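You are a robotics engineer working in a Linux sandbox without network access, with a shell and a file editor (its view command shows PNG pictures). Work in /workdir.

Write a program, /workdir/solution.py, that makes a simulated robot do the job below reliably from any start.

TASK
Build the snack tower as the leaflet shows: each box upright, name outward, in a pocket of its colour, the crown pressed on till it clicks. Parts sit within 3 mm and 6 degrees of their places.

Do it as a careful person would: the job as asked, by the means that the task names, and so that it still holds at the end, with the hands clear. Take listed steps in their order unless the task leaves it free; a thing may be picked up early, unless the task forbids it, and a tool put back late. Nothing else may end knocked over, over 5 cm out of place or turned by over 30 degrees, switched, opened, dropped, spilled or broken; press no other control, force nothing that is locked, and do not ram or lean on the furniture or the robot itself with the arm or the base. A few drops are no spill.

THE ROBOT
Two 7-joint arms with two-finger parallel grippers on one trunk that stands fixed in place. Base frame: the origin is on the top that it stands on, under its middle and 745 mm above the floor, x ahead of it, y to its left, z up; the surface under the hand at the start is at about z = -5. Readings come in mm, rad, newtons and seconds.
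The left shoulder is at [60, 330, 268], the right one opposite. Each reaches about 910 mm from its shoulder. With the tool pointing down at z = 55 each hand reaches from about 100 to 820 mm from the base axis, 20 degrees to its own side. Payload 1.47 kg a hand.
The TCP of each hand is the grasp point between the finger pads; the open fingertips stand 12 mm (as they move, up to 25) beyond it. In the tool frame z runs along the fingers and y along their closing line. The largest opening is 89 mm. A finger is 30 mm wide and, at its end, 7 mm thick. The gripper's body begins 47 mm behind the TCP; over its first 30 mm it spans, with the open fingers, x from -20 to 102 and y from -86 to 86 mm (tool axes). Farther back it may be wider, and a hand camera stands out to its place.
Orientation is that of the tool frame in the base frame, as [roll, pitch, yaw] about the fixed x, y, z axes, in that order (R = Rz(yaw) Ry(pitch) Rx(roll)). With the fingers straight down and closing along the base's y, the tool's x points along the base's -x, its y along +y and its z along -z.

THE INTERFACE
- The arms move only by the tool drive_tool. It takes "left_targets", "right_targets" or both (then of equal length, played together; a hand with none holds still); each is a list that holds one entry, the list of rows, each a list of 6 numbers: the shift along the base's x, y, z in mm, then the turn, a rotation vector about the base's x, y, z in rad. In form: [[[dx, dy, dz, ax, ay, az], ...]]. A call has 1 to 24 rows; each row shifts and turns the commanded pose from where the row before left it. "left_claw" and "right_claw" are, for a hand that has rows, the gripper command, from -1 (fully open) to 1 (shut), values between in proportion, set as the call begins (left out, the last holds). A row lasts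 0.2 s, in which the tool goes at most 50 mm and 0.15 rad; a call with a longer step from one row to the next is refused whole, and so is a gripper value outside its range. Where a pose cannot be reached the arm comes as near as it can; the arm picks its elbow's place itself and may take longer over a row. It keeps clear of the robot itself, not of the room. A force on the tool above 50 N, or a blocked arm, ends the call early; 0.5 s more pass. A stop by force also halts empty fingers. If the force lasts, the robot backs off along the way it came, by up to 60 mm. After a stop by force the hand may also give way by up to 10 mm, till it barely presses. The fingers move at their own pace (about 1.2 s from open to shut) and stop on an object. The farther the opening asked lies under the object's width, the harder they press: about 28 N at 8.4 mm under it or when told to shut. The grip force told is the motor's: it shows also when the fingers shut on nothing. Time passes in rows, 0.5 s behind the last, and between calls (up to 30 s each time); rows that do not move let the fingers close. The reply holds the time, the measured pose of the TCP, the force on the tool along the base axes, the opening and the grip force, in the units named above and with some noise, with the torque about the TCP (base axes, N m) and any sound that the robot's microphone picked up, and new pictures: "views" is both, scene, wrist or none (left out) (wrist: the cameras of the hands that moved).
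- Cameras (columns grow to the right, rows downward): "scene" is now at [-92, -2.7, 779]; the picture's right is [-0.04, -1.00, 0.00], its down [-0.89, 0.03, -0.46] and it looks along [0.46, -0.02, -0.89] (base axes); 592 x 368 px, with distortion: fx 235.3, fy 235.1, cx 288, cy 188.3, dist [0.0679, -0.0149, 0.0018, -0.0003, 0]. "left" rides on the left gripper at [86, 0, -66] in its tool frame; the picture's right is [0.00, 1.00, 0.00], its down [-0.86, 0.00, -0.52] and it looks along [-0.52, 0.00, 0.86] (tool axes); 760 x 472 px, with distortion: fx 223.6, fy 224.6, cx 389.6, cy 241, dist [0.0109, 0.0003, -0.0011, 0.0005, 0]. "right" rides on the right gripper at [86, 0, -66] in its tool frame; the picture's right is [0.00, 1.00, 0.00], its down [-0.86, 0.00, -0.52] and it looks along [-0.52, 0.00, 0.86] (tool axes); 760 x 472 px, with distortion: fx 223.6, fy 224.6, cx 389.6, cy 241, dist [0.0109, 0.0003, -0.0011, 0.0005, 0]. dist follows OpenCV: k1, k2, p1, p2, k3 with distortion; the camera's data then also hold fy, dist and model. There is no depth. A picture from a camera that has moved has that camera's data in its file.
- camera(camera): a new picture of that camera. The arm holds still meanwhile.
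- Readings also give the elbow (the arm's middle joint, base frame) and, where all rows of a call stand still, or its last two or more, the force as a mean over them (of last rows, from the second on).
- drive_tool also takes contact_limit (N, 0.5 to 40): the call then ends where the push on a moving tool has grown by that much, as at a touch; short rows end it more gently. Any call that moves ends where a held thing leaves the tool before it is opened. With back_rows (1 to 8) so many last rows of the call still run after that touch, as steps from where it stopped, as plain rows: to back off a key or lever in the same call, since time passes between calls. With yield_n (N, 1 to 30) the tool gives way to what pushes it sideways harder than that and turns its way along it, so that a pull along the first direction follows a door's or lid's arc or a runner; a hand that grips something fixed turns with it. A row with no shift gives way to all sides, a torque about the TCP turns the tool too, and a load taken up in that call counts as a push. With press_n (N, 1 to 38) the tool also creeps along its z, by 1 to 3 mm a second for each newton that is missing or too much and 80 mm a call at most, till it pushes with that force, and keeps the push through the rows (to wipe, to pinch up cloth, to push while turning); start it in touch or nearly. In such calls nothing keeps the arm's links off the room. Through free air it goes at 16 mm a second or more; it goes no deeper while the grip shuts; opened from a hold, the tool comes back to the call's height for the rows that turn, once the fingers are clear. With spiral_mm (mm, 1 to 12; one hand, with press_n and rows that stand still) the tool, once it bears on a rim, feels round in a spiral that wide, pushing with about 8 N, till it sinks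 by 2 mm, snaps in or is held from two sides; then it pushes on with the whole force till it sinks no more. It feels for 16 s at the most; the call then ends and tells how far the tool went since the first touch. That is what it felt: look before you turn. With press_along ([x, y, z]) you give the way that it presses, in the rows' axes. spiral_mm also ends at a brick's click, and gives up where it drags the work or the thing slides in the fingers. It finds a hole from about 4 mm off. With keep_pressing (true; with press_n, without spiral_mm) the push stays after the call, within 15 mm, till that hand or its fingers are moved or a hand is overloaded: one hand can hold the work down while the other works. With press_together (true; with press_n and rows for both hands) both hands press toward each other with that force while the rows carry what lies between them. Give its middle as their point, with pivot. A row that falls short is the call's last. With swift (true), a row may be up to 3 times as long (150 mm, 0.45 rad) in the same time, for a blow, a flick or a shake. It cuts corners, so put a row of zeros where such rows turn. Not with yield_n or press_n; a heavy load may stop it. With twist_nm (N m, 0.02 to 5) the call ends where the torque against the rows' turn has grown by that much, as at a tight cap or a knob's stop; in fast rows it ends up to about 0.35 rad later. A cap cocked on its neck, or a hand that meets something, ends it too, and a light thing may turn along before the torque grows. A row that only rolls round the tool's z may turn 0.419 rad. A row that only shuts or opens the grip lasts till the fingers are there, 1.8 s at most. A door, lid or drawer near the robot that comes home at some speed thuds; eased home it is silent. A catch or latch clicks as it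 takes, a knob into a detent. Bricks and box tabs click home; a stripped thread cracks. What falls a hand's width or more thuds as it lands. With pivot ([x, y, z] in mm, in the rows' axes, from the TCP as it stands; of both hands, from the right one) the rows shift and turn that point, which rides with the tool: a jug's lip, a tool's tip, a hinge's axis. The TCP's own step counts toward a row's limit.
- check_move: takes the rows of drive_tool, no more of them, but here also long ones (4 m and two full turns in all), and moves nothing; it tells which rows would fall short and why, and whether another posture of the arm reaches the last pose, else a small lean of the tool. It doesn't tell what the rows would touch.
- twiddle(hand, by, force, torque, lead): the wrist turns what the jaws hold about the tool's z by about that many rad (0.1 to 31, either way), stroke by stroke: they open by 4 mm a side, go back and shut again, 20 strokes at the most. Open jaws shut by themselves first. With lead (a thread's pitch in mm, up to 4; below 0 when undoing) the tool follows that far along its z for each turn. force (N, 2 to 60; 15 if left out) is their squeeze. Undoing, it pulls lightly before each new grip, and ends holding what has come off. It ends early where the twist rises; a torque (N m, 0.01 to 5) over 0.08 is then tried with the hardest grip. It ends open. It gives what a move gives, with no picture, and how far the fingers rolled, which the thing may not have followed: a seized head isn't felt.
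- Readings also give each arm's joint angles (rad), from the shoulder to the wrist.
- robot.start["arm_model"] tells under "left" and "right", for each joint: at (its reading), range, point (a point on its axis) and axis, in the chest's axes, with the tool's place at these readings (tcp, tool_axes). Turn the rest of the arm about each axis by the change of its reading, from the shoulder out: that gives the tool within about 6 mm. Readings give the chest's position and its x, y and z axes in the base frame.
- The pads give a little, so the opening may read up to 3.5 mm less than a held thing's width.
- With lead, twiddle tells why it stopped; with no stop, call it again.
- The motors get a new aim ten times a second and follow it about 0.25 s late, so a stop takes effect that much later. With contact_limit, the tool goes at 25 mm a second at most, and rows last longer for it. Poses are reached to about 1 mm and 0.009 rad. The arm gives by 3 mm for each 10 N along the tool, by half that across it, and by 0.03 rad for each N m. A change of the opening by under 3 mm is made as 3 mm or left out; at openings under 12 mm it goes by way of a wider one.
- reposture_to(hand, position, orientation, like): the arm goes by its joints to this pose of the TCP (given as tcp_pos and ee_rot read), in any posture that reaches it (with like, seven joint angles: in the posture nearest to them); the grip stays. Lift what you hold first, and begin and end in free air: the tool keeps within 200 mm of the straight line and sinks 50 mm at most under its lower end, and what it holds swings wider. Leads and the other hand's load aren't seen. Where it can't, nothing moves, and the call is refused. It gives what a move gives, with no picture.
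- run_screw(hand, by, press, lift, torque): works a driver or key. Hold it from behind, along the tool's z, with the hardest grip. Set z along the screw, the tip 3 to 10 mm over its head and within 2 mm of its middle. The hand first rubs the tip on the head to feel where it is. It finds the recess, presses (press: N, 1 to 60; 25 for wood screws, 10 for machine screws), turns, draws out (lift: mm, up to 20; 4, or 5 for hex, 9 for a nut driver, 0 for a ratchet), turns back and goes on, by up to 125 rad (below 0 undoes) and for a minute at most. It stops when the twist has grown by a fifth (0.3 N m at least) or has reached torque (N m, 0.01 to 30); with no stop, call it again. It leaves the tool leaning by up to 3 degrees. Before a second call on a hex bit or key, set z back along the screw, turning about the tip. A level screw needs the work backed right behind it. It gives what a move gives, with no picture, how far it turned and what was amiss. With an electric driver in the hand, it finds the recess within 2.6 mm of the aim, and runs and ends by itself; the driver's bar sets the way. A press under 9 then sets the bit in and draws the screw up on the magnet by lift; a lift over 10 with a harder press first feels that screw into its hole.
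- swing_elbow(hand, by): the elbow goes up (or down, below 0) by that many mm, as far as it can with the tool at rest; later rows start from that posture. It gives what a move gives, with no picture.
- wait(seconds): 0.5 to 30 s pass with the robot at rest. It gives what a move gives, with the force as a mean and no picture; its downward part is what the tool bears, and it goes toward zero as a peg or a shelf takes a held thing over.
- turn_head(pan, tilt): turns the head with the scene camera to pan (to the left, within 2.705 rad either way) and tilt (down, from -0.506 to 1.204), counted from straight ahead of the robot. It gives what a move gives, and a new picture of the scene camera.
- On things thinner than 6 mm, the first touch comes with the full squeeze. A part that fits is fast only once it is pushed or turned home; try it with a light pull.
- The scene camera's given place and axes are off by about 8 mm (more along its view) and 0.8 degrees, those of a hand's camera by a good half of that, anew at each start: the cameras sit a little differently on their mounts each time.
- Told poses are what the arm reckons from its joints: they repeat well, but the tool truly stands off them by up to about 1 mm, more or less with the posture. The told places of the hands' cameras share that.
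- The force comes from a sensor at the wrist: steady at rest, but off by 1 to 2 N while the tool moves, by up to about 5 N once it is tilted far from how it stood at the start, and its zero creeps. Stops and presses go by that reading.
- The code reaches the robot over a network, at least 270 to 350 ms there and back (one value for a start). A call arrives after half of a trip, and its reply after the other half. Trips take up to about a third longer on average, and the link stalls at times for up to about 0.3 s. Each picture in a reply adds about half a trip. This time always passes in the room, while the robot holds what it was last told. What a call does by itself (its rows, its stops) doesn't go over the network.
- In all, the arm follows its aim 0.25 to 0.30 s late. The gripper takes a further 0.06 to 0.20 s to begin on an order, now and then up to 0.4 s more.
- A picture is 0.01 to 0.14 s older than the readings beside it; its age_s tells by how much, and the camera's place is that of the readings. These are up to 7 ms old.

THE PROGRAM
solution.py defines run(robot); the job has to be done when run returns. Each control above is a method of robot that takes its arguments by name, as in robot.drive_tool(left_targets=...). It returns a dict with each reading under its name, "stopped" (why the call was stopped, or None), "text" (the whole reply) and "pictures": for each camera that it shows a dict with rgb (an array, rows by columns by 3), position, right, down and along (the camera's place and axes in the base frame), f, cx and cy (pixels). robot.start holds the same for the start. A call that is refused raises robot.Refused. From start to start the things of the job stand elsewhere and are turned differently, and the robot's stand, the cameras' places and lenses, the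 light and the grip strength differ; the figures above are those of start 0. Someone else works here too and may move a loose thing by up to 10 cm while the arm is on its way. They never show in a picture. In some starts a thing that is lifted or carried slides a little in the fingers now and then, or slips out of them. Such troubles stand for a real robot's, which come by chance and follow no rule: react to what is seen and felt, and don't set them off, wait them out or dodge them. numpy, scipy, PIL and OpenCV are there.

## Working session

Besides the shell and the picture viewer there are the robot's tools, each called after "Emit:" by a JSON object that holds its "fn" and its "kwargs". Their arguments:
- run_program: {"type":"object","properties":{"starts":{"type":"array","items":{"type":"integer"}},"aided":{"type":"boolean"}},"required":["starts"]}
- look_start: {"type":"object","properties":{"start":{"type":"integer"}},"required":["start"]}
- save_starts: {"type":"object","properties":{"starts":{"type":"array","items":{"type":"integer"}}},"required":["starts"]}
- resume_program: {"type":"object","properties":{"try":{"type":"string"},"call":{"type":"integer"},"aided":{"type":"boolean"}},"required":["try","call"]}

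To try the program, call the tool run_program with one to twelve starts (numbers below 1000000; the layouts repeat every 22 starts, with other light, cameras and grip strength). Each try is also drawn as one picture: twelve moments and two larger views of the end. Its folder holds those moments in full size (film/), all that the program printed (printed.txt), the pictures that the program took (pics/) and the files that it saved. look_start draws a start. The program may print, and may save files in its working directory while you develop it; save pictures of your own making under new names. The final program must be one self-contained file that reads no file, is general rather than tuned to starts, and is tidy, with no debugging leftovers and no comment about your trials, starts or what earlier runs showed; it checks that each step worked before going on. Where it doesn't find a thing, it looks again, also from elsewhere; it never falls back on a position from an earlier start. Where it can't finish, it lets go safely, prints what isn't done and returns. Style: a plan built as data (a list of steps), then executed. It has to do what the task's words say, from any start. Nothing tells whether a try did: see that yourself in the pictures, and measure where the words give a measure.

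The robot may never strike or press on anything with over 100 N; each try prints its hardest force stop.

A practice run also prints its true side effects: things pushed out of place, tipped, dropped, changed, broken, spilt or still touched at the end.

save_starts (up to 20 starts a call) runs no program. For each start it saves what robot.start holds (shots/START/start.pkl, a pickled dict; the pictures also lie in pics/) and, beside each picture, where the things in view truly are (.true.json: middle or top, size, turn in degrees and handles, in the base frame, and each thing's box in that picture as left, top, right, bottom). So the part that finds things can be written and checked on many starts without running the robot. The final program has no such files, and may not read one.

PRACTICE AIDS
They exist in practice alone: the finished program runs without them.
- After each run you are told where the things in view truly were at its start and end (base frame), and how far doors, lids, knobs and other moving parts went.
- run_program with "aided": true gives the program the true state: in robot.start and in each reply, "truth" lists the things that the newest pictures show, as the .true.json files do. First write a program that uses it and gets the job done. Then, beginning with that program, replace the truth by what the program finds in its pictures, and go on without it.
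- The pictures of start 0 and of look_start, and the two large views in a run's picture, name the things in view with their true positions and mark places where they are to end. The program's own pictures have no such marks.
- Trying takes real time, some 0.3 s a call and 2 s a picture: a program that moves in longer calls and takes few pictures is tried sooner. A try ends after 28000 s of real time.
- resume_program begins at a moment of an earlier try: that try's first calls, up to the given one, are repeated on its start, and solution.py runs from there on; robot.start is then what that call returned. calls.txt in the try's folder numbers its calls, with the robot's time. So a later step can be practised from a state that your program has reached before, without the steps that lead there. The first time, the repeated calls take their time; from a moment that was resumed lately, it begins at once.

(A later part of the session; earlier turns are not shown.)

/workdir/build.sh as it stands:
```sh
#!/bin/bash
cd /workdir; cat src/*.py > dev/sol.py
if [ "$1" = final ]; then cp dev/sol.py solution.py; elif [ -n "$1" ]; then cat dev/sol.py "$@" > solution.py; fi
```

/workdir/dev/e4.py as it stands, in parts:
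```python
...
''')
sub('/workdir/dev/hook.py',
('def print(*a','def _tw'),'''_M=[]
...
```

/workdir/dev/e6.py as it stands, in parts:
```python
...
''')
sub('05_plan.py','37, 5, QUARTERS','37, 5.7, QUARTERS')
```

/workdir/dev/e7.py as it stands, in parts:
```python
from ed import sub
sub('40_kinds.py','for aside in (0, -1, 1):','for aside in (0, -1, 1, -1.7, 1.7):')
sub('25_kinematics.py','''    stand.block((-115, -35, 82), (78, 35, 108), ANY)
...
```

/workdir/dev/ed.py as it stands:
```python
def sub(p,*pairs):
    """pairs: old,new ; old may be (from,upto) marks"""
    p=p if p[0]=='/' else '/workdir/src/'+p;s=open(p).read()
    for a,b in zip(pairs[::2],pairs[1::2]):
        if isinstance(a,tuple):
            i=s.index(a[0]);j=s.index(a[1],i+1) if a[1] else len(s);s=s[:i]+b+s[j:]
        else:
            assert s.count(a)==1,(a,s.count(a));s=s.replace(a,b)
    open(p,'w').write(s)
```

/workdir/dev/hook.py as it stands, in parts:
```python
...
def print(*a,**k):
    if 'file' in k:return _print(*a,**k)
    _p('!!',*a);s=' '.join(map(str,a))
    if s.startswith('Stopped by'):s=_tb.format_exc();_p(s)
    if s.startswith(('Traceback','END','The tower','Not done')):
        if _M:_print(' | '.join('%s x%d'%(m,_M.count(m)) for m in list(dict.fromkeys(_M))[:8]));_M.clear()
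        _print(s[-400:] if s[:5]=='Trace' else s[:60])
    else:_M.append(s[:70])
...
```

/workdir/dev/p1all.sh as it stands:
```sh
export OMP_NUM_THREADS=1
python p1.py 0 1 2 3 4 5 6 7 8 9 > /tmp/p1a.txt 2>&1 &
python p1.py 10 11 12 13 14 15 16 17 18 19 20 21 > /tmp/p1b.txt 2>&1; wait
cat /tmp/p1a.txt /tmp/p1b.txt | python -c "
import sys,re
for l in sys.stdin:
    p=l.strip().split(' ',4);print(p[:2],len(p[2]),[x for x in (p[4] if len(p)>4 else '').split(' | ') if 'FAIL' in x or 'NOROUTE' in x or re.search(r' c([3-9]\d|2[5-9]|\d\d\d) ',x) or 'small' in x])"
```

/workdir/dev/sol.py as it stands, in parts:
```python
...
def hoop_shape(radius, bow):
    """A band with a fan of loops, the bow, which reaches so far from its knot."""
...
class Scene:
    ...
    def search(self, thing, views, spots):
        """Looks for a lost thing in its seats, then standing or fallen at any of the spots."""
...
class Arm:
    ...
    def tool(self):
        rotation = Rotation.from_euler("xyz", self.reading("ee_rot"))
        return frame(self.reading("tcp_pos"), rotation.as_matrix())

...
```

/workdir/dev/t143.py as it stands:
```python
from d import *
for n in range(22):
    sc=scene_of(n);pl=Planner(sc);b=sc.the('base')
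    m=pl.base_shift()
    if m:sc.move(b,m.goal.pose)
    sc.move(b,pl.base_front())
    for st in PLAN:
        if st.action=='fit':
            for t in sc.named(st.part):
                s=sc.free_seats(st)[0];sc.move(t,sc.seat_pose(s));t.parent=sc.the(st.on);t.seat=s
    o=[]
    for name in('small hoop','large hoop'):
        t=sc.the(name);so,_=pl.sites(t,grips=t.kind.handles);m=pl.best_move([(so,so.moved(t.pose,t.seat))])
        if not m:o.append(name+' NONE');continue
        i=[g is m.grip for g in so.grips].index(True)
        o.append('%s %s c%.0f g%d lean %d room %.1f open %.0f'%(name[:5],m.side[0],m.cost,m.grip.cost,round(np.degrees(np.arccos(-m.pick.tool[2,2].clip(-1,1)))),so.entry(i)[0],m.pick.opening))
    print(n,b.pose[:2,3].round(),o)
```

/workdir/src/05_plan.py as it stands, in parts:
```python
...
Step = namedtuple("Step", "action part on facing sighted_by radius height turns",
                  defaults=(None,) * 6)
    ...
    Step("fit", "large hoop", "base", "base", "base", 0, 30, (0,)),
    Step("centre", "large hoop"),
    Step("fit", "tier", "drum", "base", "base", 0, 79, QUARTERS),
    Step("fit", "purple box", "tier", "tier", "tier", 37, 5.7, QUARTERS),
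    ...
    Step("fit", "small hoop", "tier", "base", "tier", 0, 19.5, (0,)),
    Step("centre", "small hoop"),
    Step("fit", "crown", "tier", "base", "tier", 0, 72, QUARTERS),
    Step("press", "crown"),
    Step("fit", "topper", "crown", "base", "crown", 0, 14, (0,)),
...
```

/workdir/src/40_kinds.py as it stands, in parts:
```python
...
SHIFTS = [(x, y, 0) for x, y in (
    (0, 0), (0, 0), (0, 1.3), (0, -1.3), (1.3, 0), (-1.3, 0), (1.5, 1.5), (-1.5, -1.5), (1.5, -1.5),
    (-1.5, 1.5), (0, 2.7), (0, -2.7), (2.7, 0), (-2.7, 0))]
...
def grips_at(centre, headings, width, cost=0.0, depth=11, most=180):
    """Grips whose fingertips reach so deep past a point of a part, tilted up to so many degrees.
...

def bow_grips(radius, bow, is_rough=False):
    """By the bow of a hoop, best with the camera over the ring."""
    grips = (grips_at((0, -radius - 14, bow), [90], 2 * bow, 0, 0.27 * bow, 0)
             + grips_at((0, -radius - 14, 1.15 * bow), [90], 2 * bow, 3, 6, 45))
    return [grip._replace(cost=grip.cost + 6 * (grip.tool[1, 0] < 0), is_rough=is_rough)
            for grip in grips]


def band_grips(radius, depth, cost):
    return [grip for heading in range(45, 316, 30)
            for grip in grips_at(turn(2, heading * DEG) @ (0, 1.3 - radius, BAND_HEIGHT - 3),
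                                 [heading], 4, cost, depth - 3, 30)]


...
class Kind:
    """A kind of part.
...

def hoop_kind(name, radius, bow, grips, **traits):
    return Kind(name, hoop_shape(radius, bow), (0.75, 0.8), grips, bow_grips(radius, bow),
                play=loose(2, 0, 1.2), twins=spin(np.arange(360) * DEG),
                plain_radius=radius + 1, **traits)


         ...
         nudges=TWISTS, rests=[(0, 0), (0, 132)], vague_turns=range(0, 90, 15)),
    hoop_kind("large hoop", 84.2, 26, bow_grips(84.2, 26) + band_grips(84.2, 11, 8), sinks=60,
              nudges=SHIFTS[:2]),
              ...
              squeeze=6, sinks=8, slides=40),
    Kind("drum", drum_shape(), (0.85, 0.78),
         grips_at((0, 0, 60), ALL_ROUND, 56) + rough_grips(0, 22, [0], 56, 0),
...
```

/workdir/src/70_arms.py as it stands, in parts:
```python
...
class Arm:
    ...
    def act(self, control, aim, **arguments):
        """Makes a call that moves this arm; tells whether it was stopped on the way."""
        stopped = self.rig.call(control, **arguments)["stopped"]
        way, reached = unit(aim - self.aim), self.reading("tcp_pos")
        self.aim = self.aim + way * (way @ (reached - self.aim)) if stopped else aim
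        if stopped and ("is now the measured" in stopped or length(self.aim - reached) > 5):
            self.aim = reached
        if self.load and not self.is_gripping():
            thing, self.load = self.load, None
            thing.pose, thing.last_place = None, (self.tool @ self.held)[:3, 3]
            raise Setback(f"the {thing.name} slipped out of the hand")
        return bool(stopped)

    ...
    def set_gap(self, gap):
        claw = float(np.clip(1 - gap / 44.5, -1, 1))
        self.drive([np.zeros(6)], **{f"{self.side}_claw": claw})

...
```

View /tmp/a.png

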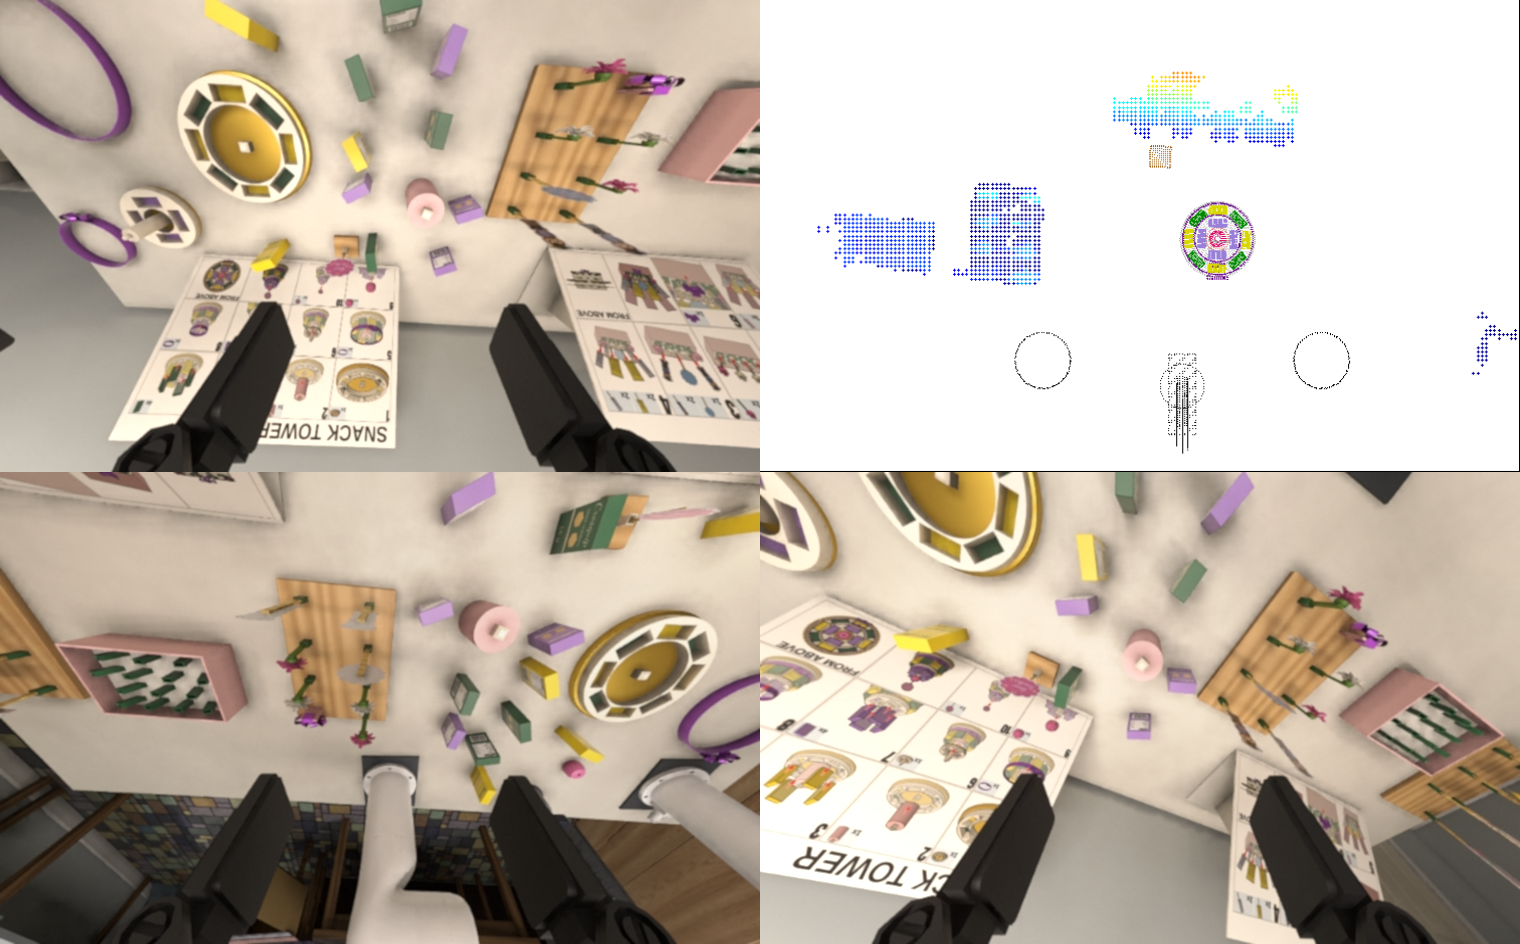

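```bash
cd /workdir && cat > /tmp/s.py <<'E'
import glob,re,collections,numpy as np
D=collections.defaultdict(list)
for f in sorted(glob.glob('runs/0[34]*/trace.txt')):
    m=None
    for l in open(f):
        if l.startswith('MOVE'):m=re.match(r'MOVE call \d+ t\d+ (.*) (left|right) (\S+) c\d+ w(\d+) g(\d+) lean (\d+)',l)
        elif 'held gap' in l and m:
            g=re.search(r'gap (\S+) F (\S+)',l);D[(m[1],m[4],m[5] if 'hoop' in m[1] else '',int(m[6])//10*10 if 'small' in m[1] else 0)].append((float(g[1]),float(g[2])))
        elif 'hand missed' in l and m:D[(m[1],m[4],m[5] if 'hoop' in m[1] else '',int(m[6])//10*10 if 'small' in m[1] else 0)].append((np.nan,np.nan))
for k in sorted(D):
    a=np.array(D[k]);b=a[~np.isnan(a[:,0])]
    print(k,len(a),'missed',len(a)-len(b),*(['gap',np.percentile(b[:,0],[0,50,100]).round(1),'F',np.percentile(b[:,1],[0,5,50,100]).round(1)] if len(b) else []))
E
python /tmp/s.py; for r in runs/047_*; do awk '/STEP.*fit topper/{f=1} f&&/track small hoop \[.*,/{print;exit} !f&&/track small hoop \[.*,/{l=$0} END{print l}' $r/trace.txt | sed 's/.*off//' | tr '\n' ' '; echo; done
```

```text
('base', '14', '', 0) 13 missed 0 gap [13.9 14.  14.1] F [22.2 22.3 23.8 27.5]
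('crown', '38', '', 0) 97 missed 0 gap [35.1 35.6 36.1] F [15.9 16.3 21.6 27.7]
('drum', '56', '', 0) 92 missed 0 gap [55.  56.  56.2] F [21.  22.  27.4 28.1]
('green box', '18', '', 0) 344 missed 0 gap [15.9 17.2 17.7] F [ 9.6 10.6 12.9 17.5]
('green box', '42', '', 0) 5 missed 0 gap [39.6 40.3 40.8] F [10.6 10.6 11.6 13. ]
('green box', '75', '', 0) 1 missed 0 gap [72.5 72.5 72.5] F [9.5 9.5 9.5 9.5]
('large hoop', '4', '8', 0) 15 missed 0 gap [3.9 4.1 4.5] F [25.4 25.4 25.8 26.3]
('large hoop', '52', '0', 0) 71 missed 0 gap [51.4 52.1 52.9] F [20.2 21.3 27.3 28.5]
('large hoop', '52', '3', 0) 42 missed 2 gap [46.4 48.8 52.9] F [ 7.7  8.3 16.2 27.9]
('large hoop', '52', '9', 0) 15 missed 0 gap [47.2 51.6 51.7] F [10.6 12.6 27.4 28.1]
('purple box', '18', '', 0) 24 missed 0 gap [17.5 17.6 18. ] F [11.7 11.8 13.2 18.1]
('purple box', '42', '', 0) 330 missed 0 gap [41.  41.2 41.7] F [ 9.8 10.4 13.1 17.5]
('small hoop', '4', '0', 0) 87 missed 0 gap [3.8 4.3 4.6] F [25.2 25.5 26.  26.8]
('small hoop', '4', '0', 10) 8 missed 0 gap [4.  4.4 4.5] F [25.7 25.8 26.  26.4]
('small hoop', '4', '0', 20) 3 missed 0 gap [3.5 4.4 4.5] F [25.2 25.3 26.2 26.3]
('small hoop', '4', '0', 30) 2 missed 0 gap [4.  4.8 5.6] F [25.9 26.  26.4 27. ]
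('small hoop', '4', '0', 40) 3 missed 0 gap [4.4 4.4 4.5] F [25.5 25.6 26.1 26.4]
('small hoop', '40', '0', 0) 81 missed 0 gap [37.1 38.5 39.6] F [ 7.5 10.  13.2 16.9]
('small hoop', '40', '3', 10) 1 missed 0 gap [36.8 36.8 36.8] F [6.2 6.2 6.2 6.2]
('small hoop', '40', '3', 20) 6 missed 2 gap [35.2 35.4 38.4] F [ 3.7  3.7  4.  10.4]
('small hoop', '40', '3', 30) 19 missed 5 gap [34.8 35.6 36. ] F [3.6 3.6 4.2 5.3]
('small hoop', '40', '3', 40) 1 missed 1
('small hoop', '40', '6', 0) 5 missed 0 gap [37.1 38.5 39.2] F [ 9.6  9.8 12.6 14.5]
('small hoop', '40', '9', 10) 14 missed 5 gap [35.5 36.3 38. ] F [3.7 3.8 5.6 9.6]
('small hoop', '40', '9', 20) 1 missed 1
('tier', '24', '', 0) 85 missed 0 gap [23.5 24.  24.2] F [20.9 22.  23.3 28.3]
('topper', '4', '', 0) 24 missed 8 gap [3.5 4.  4.2] F [25.2 25.2 25.5 26.1]
('topper', '5', '', 0) 91 missed 0 gap [5.  5.2 5.3] F [25.6 25.9 26.4 27.1]
('yellow box', '18', '', 0) 281 missed 0 gap [15.6 17.2 17.7] F [ 9.7 10.6 13.  17.3]
('yellow box', '42', '', 0) 75 missed 0 gap [39.6 40.4 40.9] F [ 8.2  8.8 10.1 13.3]
('yellow box', '75', '', 0) 1 missed 0 gap [72.8 72.8 72.8] F [7.7 7.7 7.7 7.7]
 [ 0.3  0.3  0.6  0.1 -0.3  3. ]  [-0.1  0.1  0.4 -0.1  0.4  1. ] 
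 [ 0.4  1.7  0.6 -0.1  0.1 -1. ]  [ 0.4  1.2  0.5 -0.3  0.2 -1. ] 
 [ 1.1  0.7  0.8 -0.3  0.  -2. ]  [ 0.7  0.6  0.4 -0.2  0.  -1. ] 
 [ 0.2  1.1  1.1 -0.4 -0.1 -0. ]  [-0.1  0.9  0.7  0.1  0.1  1. ] 
 [ 0.5  1.9  0.8 -0.6  0.2 -1. ]  [ 0.3  1.4  0.5 -0.  -0.1  0. ] 
 [-0.4  0.4  0.6 -0.1 -0.1  0. ]  [-0.3  0.7  0.4 -0.5 -0.  -0. ] 
 [ 0.1  1.8  1.1 -0.5  0.1  1. ]  [ 0.1  1.7  0.7 -0.2 -0.2  1. ] 
 [0.1 0.2 1.  0.2 0.  0. ]  [ 0.2  0.   0.6 -0.1 -0.   2. ] 
 [ 0.3  0.6  0.6 -0.2  0.1  1. ]  [0.2 0.5 0.4 0.1 0.1 1. ] 
 [ 0.1  0.9  0.8 -0.1  0.2  1. ]  [-0.   0.5  0.7 -0.3  0.2  0. ] 
 [ 0.8  1.1  0.5 -0.3 -0.2 -1. ]  [ 0.4  1.1  0.2 -0.1  0.3  0. ] 
 [ 0.4  1.6  1.1 -0.1  0.3  1. ]  [-0.1  1.1  0.5 -0.3  0.3 -0. ] 
```

```bash
cd /workdir/dev && cat > /tmp/e.py <<'E'
import sys;sys.path.insert(0,'/workdir/dev')
from ed import sub
sub('05_plan.py','''    Step("centre", "small hoop"),
    Step("centre", "large hoop"),
''','''    Step("centre", "large hoop"),
''')
sub('40_kinds.py',('def bow_grips','def band_grips'),'''def bow_grips(radius, bow, is_soft=False):
    """By the bow of a hoop, best with the camera over the ring; a soft one only from above."""
    grips = grips_at((0, -radius - 14, bow), [90], 2 * bow, 0, 0.27 * bow, 0)
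    if not is_soft:
        grips += grips_at((0, -radius - 14, 1.15 * bow), [90], 2 * bow, 3, 6, 45)
    return [grip._replace(cost=grip.cost + 6 * (grip.tool[1, 0] < 0), is_rough=is_soft)
            for grip in grips]


''','''def hoop_kind(name, radius, bow, grips, **traits):
    return Kind(name, hoop_shape(radius, bow), (0.75, 0.8), grips, bow_grips(radius, bow),
''','''def hoop_kind(name, radius, bow, grips, is_soft=False, **traits):
    handles = bow_grips(radius, bow, is_soft)
    return Kind(name, hoop_shape(radius, bow), (0.75, 0.8), handles + grips, handles,
''',('    hoop_kind("large hoop"','    Kind("drum"'),'''    hoop_kind("large hoop", 84.2, 26, band_grips(84.2, 11, 8), sinks=60, nudges=SHIFTS[:2]),
    hoop_kind("small hoop", 55.7, 20, band_grips(55.7, 7, 0), is_soft=True, squeeze=6, sinks=8,
              slides=40),
''')
E
python /tmp/e.py; ../build.sh; sed -e "s/if st.action=='fit':/if st.action=='fit' and st.part not in('crown','topper'):/" -e "s/for name in('small hoop','large hoop')/for name in('small hoop',)/" t143.py > t145.py; OMP_NUM_THREADS=1 python t145.py; grep -h "MOVE.*small hoop.* w40 g[39]" ../runs/0[23]*/trace.txt | cut -c1-120 | tail -5;  grep -l "MOVE.*small hoop.* w40 g[39]" ../runs/0[23]*/trace.txt
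```

```text
0 [294.   7.] ['small l c4 g0 lean 0 room 10.6 open 57']
1 [ 321. -371.] ['small r c4 g0 lean 0 room 10.6 open 57']
2 [ 391. -300.] ['small r c4 g0 lean 0 room 10.6 open 57']
3 [ 273. -115.] ['small l c4 g0 lean 0 room 10.6 open 57']
4 [ 304. -350.] ['small r c5 g0 lean 0 room 10.6 open 57']
5 [ 326. -404.] ['small r c8 g0 lean 0 room 10.6 open 57']
6 [ 326. -225.] ['small l c4 g0 lean 0 room 10.6 open 57']
7 [ 266. -408.] ['small r c6 g0 lean 0 room 10.6 open 57']
8 [ 273. -228.] ['small l c4 g0 lean 0 room 10.6 open 57']
9 [ 282. -333.] ['small r c7 g0 lean 0 room 10.6 open 57']
10 [ 274. -297.] ['small r c9 g0 lean 0 room 10.6 open 57']
11 [334.  -9.] ['small l c4 g0 lean 0 room 10.6 open 57']
12 [ 295. -307.] ['small l c4 g0 lean 0 room 10.6 open 57']
13 [343. -83.] ['small l c4 g0 lean 0 room 10.6 open 57']
14 [ 298. -274.] ['small r c7 g0 lean 0 room 10.6 open 57']
15 [329. -87.] ['small l c4 g0 lean 0 room 10.6 open 57']
16 [ 298. -111.] ['small l c4 g0 lean 0 room 10.6 open 57']
17 [ 318. -303.] ['small l c4 g0 lean 0 room 10.6 open 57']
18 [ 242. -159.] ['small l c4 g0 lean 0 room 10.6 open 57']
19 [336.  -1.] ['small l c4 g0 lean 0 room 10.6 open 57']
20 [285.  70.] ['small l c4 g0 lean 0 room 10.6 open 57']
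21 [331. -25.] ['small l c4 g0 lean 0 room 10.6 open 57']
```

```bash
cd /workdir && awk '/STEP.*centre topper/{f=1} f' runs/047_start158/trace.txt | head -30 | cut -c1-170; echo; awk '/STEP.*fit large hoop/{f=1} /STEP.*fit tier/{f=0} f' runs/047_start157/trace.txt | grep -v feel | cut -c1-150
```

```text
STEP call 848 t1906 centre topper
   track base [223, 224, 225] OK m1.28 q0.69 s0.87 w7801 n1378 [ 0.1  0.2 -0.4 -0.   0.  -0. ]
   track topper [223, 224, 225] LOST m-0.17 q-0.66 s0.23 w1330 n193 [ 0.4 -0.5 -1.5 -0.5 -0.2 -3.9] off [0. 0. 0. 0. 0. 0.]
!! centre topper: a topper is out of its seat
   track holder [226, 227, 228] OK m1.83 q1.16 s1.13 w1301 n277 [ 0.   0.2 -0.5  0.  -0.   0.8]
MOVE call 861 t1935 topper left RELAY c11 w4 g10 lean 14/14 [ 147.6 -116.6   17. ] [ 465.  -248.2   16.9]
   track topper [229] OK m1.79 q1.10 s1.14 w2016 n99 [ 0.7 -1.9  4.6  3.4  4.9  1.1]
   track topper [230] OK m1.74 q1.13 s1.07 w1927 n97 [ 0.4  1.4  4.1 -0.5  3.3 -0.9]
!! centre topper: the topper does not stand as it did
MOVE call 871 t1962 topper left RELAY c14 w4 g10 lean 10/10 [ 148.1 -114.9    7.2] [ 463.7 -249.4    5.3]
   track topper [231] OK m1.81 q1.09 s1.16 w2019 n99 [-0.4 -0.8 -2.   1.3 -0.4  0.7]
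   track topper [232] OK m1.74 q1.10 s1.08 w1948 n97 [ 0.2  0.2  2.5 -0.8  0.8 -0.3]
   feel (5,) False [-0.6 -0.  -0.2  0.4  0.  -0.1] [0.4 0.2 0.2]
!! centre topper: the hand missed the topper
   POSTURE 883 [-1.67, 0.02, 1.06, 0.66, 0.35, 2.66, 0.15] [-1.16, 0.01, 0.51, 0.65, 0.37, 2.66, 0.13]
   track holder [233, 234, 235] OK m1.68 q1.19 s0.97 w3579 n274 [-0.6 -0.2  0.9  0.  -0.  -0.5]
MOVE call 892 t2006 topper left RELAY c48 w4 g10 lean 30/30 [ 149.2 -113.7    0.1] [ 452.  -250.6   -0.2]
   track topper [236] OK m1.91 q1.17 s1.21 w522 n51 [-1.   0.2  2.5 -1.3 -2.  -0.1]
   track topper [237] OK m1.67 q1.11 s1.01 w776 n50 [ 1.5  0.5 -3.2  1.   2.6  0.3]
   feel (5,) True [-0.8 -0.1  3.4  0.5 -0.3  0. ] [0.9 0.8 1.3]
!! centre topper: the hand missed the topper
   track holder [238, 239, 240] OK m1.70 q1.21 s0.98 w3632 n275 [ 0.2 -0.  -0.1  0.   0.   0.1]
MOVE call 918 t2073 topper left RELAY c31 w4 g10 lean 29/29 [ 147.5 -113.5    0.1] [ 463.1 -249.5   -0. ]
   track topper [241] OK m1.70 q1.08 s1.05 w634 n58 [ 0.5 -1.8 -0.8 10.8 -1.9  5.1]
!! centre topper: the topper does not stand as it did
MOVE call 928 t2099 topper right 0 c28 w4 g10 lean 44/42 [ 146.4 -115.1   -0.1] [ 300.6 -341.9  177.2]
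   track topper [242] OK m1.72 q1.15 s1.03 w1476 n78 [-1.6 -1.8  0.7  7.  -5.2 -6.6]
!! centre topper: the topper does not stand as it did
MOVE call 937 t2118 topper left RELAY c38 w4 g10 lean 6/0 [ 146.1 -112.6    1.2] [ 452.  -250.6   -0.2]
   track topper [243] OK m1.79 q1.14 s1.11 w1342 n98 [-1.5 -1.3 -1.2 -1.4  0.2 -0.8]

STEP call 250 t578 fit large hoop
MOVE call 250 t578 large hoop right RELAY c10 w52 g3 lean 30/30 [ 265.7 -328.    -8.5] [320.  116.8 -10.7]
   track large hoop [71] OK m1.40 q0.82 s0.91 w2706 n69 [ 2.  -0.2  1.8 -0.5 -0.  -0.9]
   track large hoop [72] LOST m-0.26 q-0.66 s0.13 w4504 n85 [ 2.9 -2.2 -1.3  0.   0.   0. ]
!! fit large hoop: the large hoop does not stand as it did
MOVE call 264 t611 large hoop right 0 c24 w52 g9 lean 15/15 [ 313.8 -347.7   -8.4] [ 264.5 -112.5   21.5]
   track large hoop [76] OK m1.73 q1.24 s0.98 w2452 n145 [-0.5  0.5  0.7 -0.3 -0.   1. ]
   track large hoop [77] OK m1.87 q1.17 s1.17 w2778 n69 [ 0.2 -0.5 -0.7  0.   0.   0. ]
   held gap 51.7 F 28.0 [-0.2  0.   0.   0.   0.   0. ]
   call 274 reposture_to stopped (right hand): the held thing left the tool; the commanded pose is now the measured one None
   POSTURE 274 [0.96, -0.62, -0.03, 2.72, 0.24, 1.17, -2.14] [0.66, -0.82, -0.32, 2.82, -0.12, 1.34, -2.54]
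!! fit large hoop: the large hoop slipped out of the hand
MOVE call 281 t661 large hoop left RELAY c9 w4 g8 lean 0/0 [ 343.3 -275.7   -8.4] [ 282.7 -347.3  -10.7]
   track large hoop [81] OK m1.75 q1.16 s1.05 w3216 n222 [ 0.8 -0.5 -0.4  0.  -0.  -4. ]
!! fit large hoop: the large hoop does not stand as it did
MOVE call 290 t690 large hoop left 0 c26 w52 g9 lean 15/15 [ 344.1 -276.3   -8. ] [ 264.5 -112.5   21.5]
   track large hoop [82] OK m1.69 q1.14 s1.00 w1998 n119 [-0.2 -0.2 -0.2 -0.3 -0.   1. ]
   track large hoop [83] OK m1.78 q1.11 s1.11 w1556 n36 [ 0.2  0.1 -0.1 -0.3  0.   1. ]
   held gap 51.7 F 27.8 [-0.3  0.   0.4  0.   0.   0. ]
   track large hoop [84] OK m1.15 q0.75 s0.70 w1072 n3 [0. 0. 0. 0. 0. 0.]
   track base [84] OK m1.57 q0.88 s1.05 w5378 n578 [ 0.1  0.2 -1.2  0.   0.  -0. ]
   track large hoop [85] OK m1.17 q0.79 s0.70 w1080 n3 [0. 0. 0. 0. 0. 0.]
   track base [85] OK m1.56 q0.99 s0.96 w5579 n326 [ 0.2 -0.3  0.1 -0.   0.   0.1]
   track large hoop [86] OK m1.13 q0.72 s0.70 w1131 n3 [0. 0. 0. 0. 0. 0.]
   track base [87] OK m1.48 q0.91 s0.94 w9489 n823 [-0.7  0.1  0.3  0.   0.  -0.1]
STEP call 314 t736 centre large hoop
   track base [88, 89, 90] OK m1.47 q0.88 s0.94 w41611 n3414 [ 0.1  0.7  0.8 -0.   0.  -0. ]
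   track large hoop [88, 89, 90] OK m1.31 q0.73 s0.87 w3325 n303 [ 0.9  0.4 -0.5 -0.   0.   0. ] off [ 0.7 -0.7  0.5 -0.   0.  -0. ]
```

```bash
cd /workdir/dev && cat > /tmp/e.py <<'E'
import sys;sys.path.insert(0,'/workdir/dev')
from ed import sub
sub('70_arms.py','''(self.tool @ self.held)[:3, 3]
''','''(self.tool @ self.held)[:3, 3]
            self.set_gap(self.gap + 12)
''')
E
python /tmp/e.py; cd ..; ./build.sh final; cp solution.py dev/final_v3.py; awk 'length>100' solution.py; cd dev; bash p1all.sh | cut -c1-200
```

```text
['0', '14/0.7/7'] 18 []
['1', '20/0.5/5'] 18 []
['2', '13/0.7/8'] 18 []
['3', '62/0.3/10'] 20 []
['4', '47/7.9/12'] 19 []
['5', '17/0.5/5'] 18 []
['6', '39/0.3/5'] 19 []
['7', '36/1.0/8'] 19 ['yellow  r RELAY c32 w42 g5 lean 30/30 room 9/30']
['8', '17/0.9/5'] 19 []
['9', '66/0.6/17'] 20 []
['10', '21/0.6/12'] 18 []
['11', '10/0.7/15'] 18 []
['12', '38/1.2/16'] 19 []
['13', '17/0.7/16'] 19 []
['14', '15/0.7/8'] 18 []
['15', '9/0.4/9'] 18 []
['16', '16/0.6/9'] 19 []
['17', '12/0.4/6'] 18 []
['18', '15/0.4/10'] 19 []
['19', '11/0.4/9'] 18 []
['20', '22/2.1/15'] 19 ['purple  l RELAY c34 w18 g10 lean 45/45 room 2/18']
['21', '11/0.6/11'] 18 []
```

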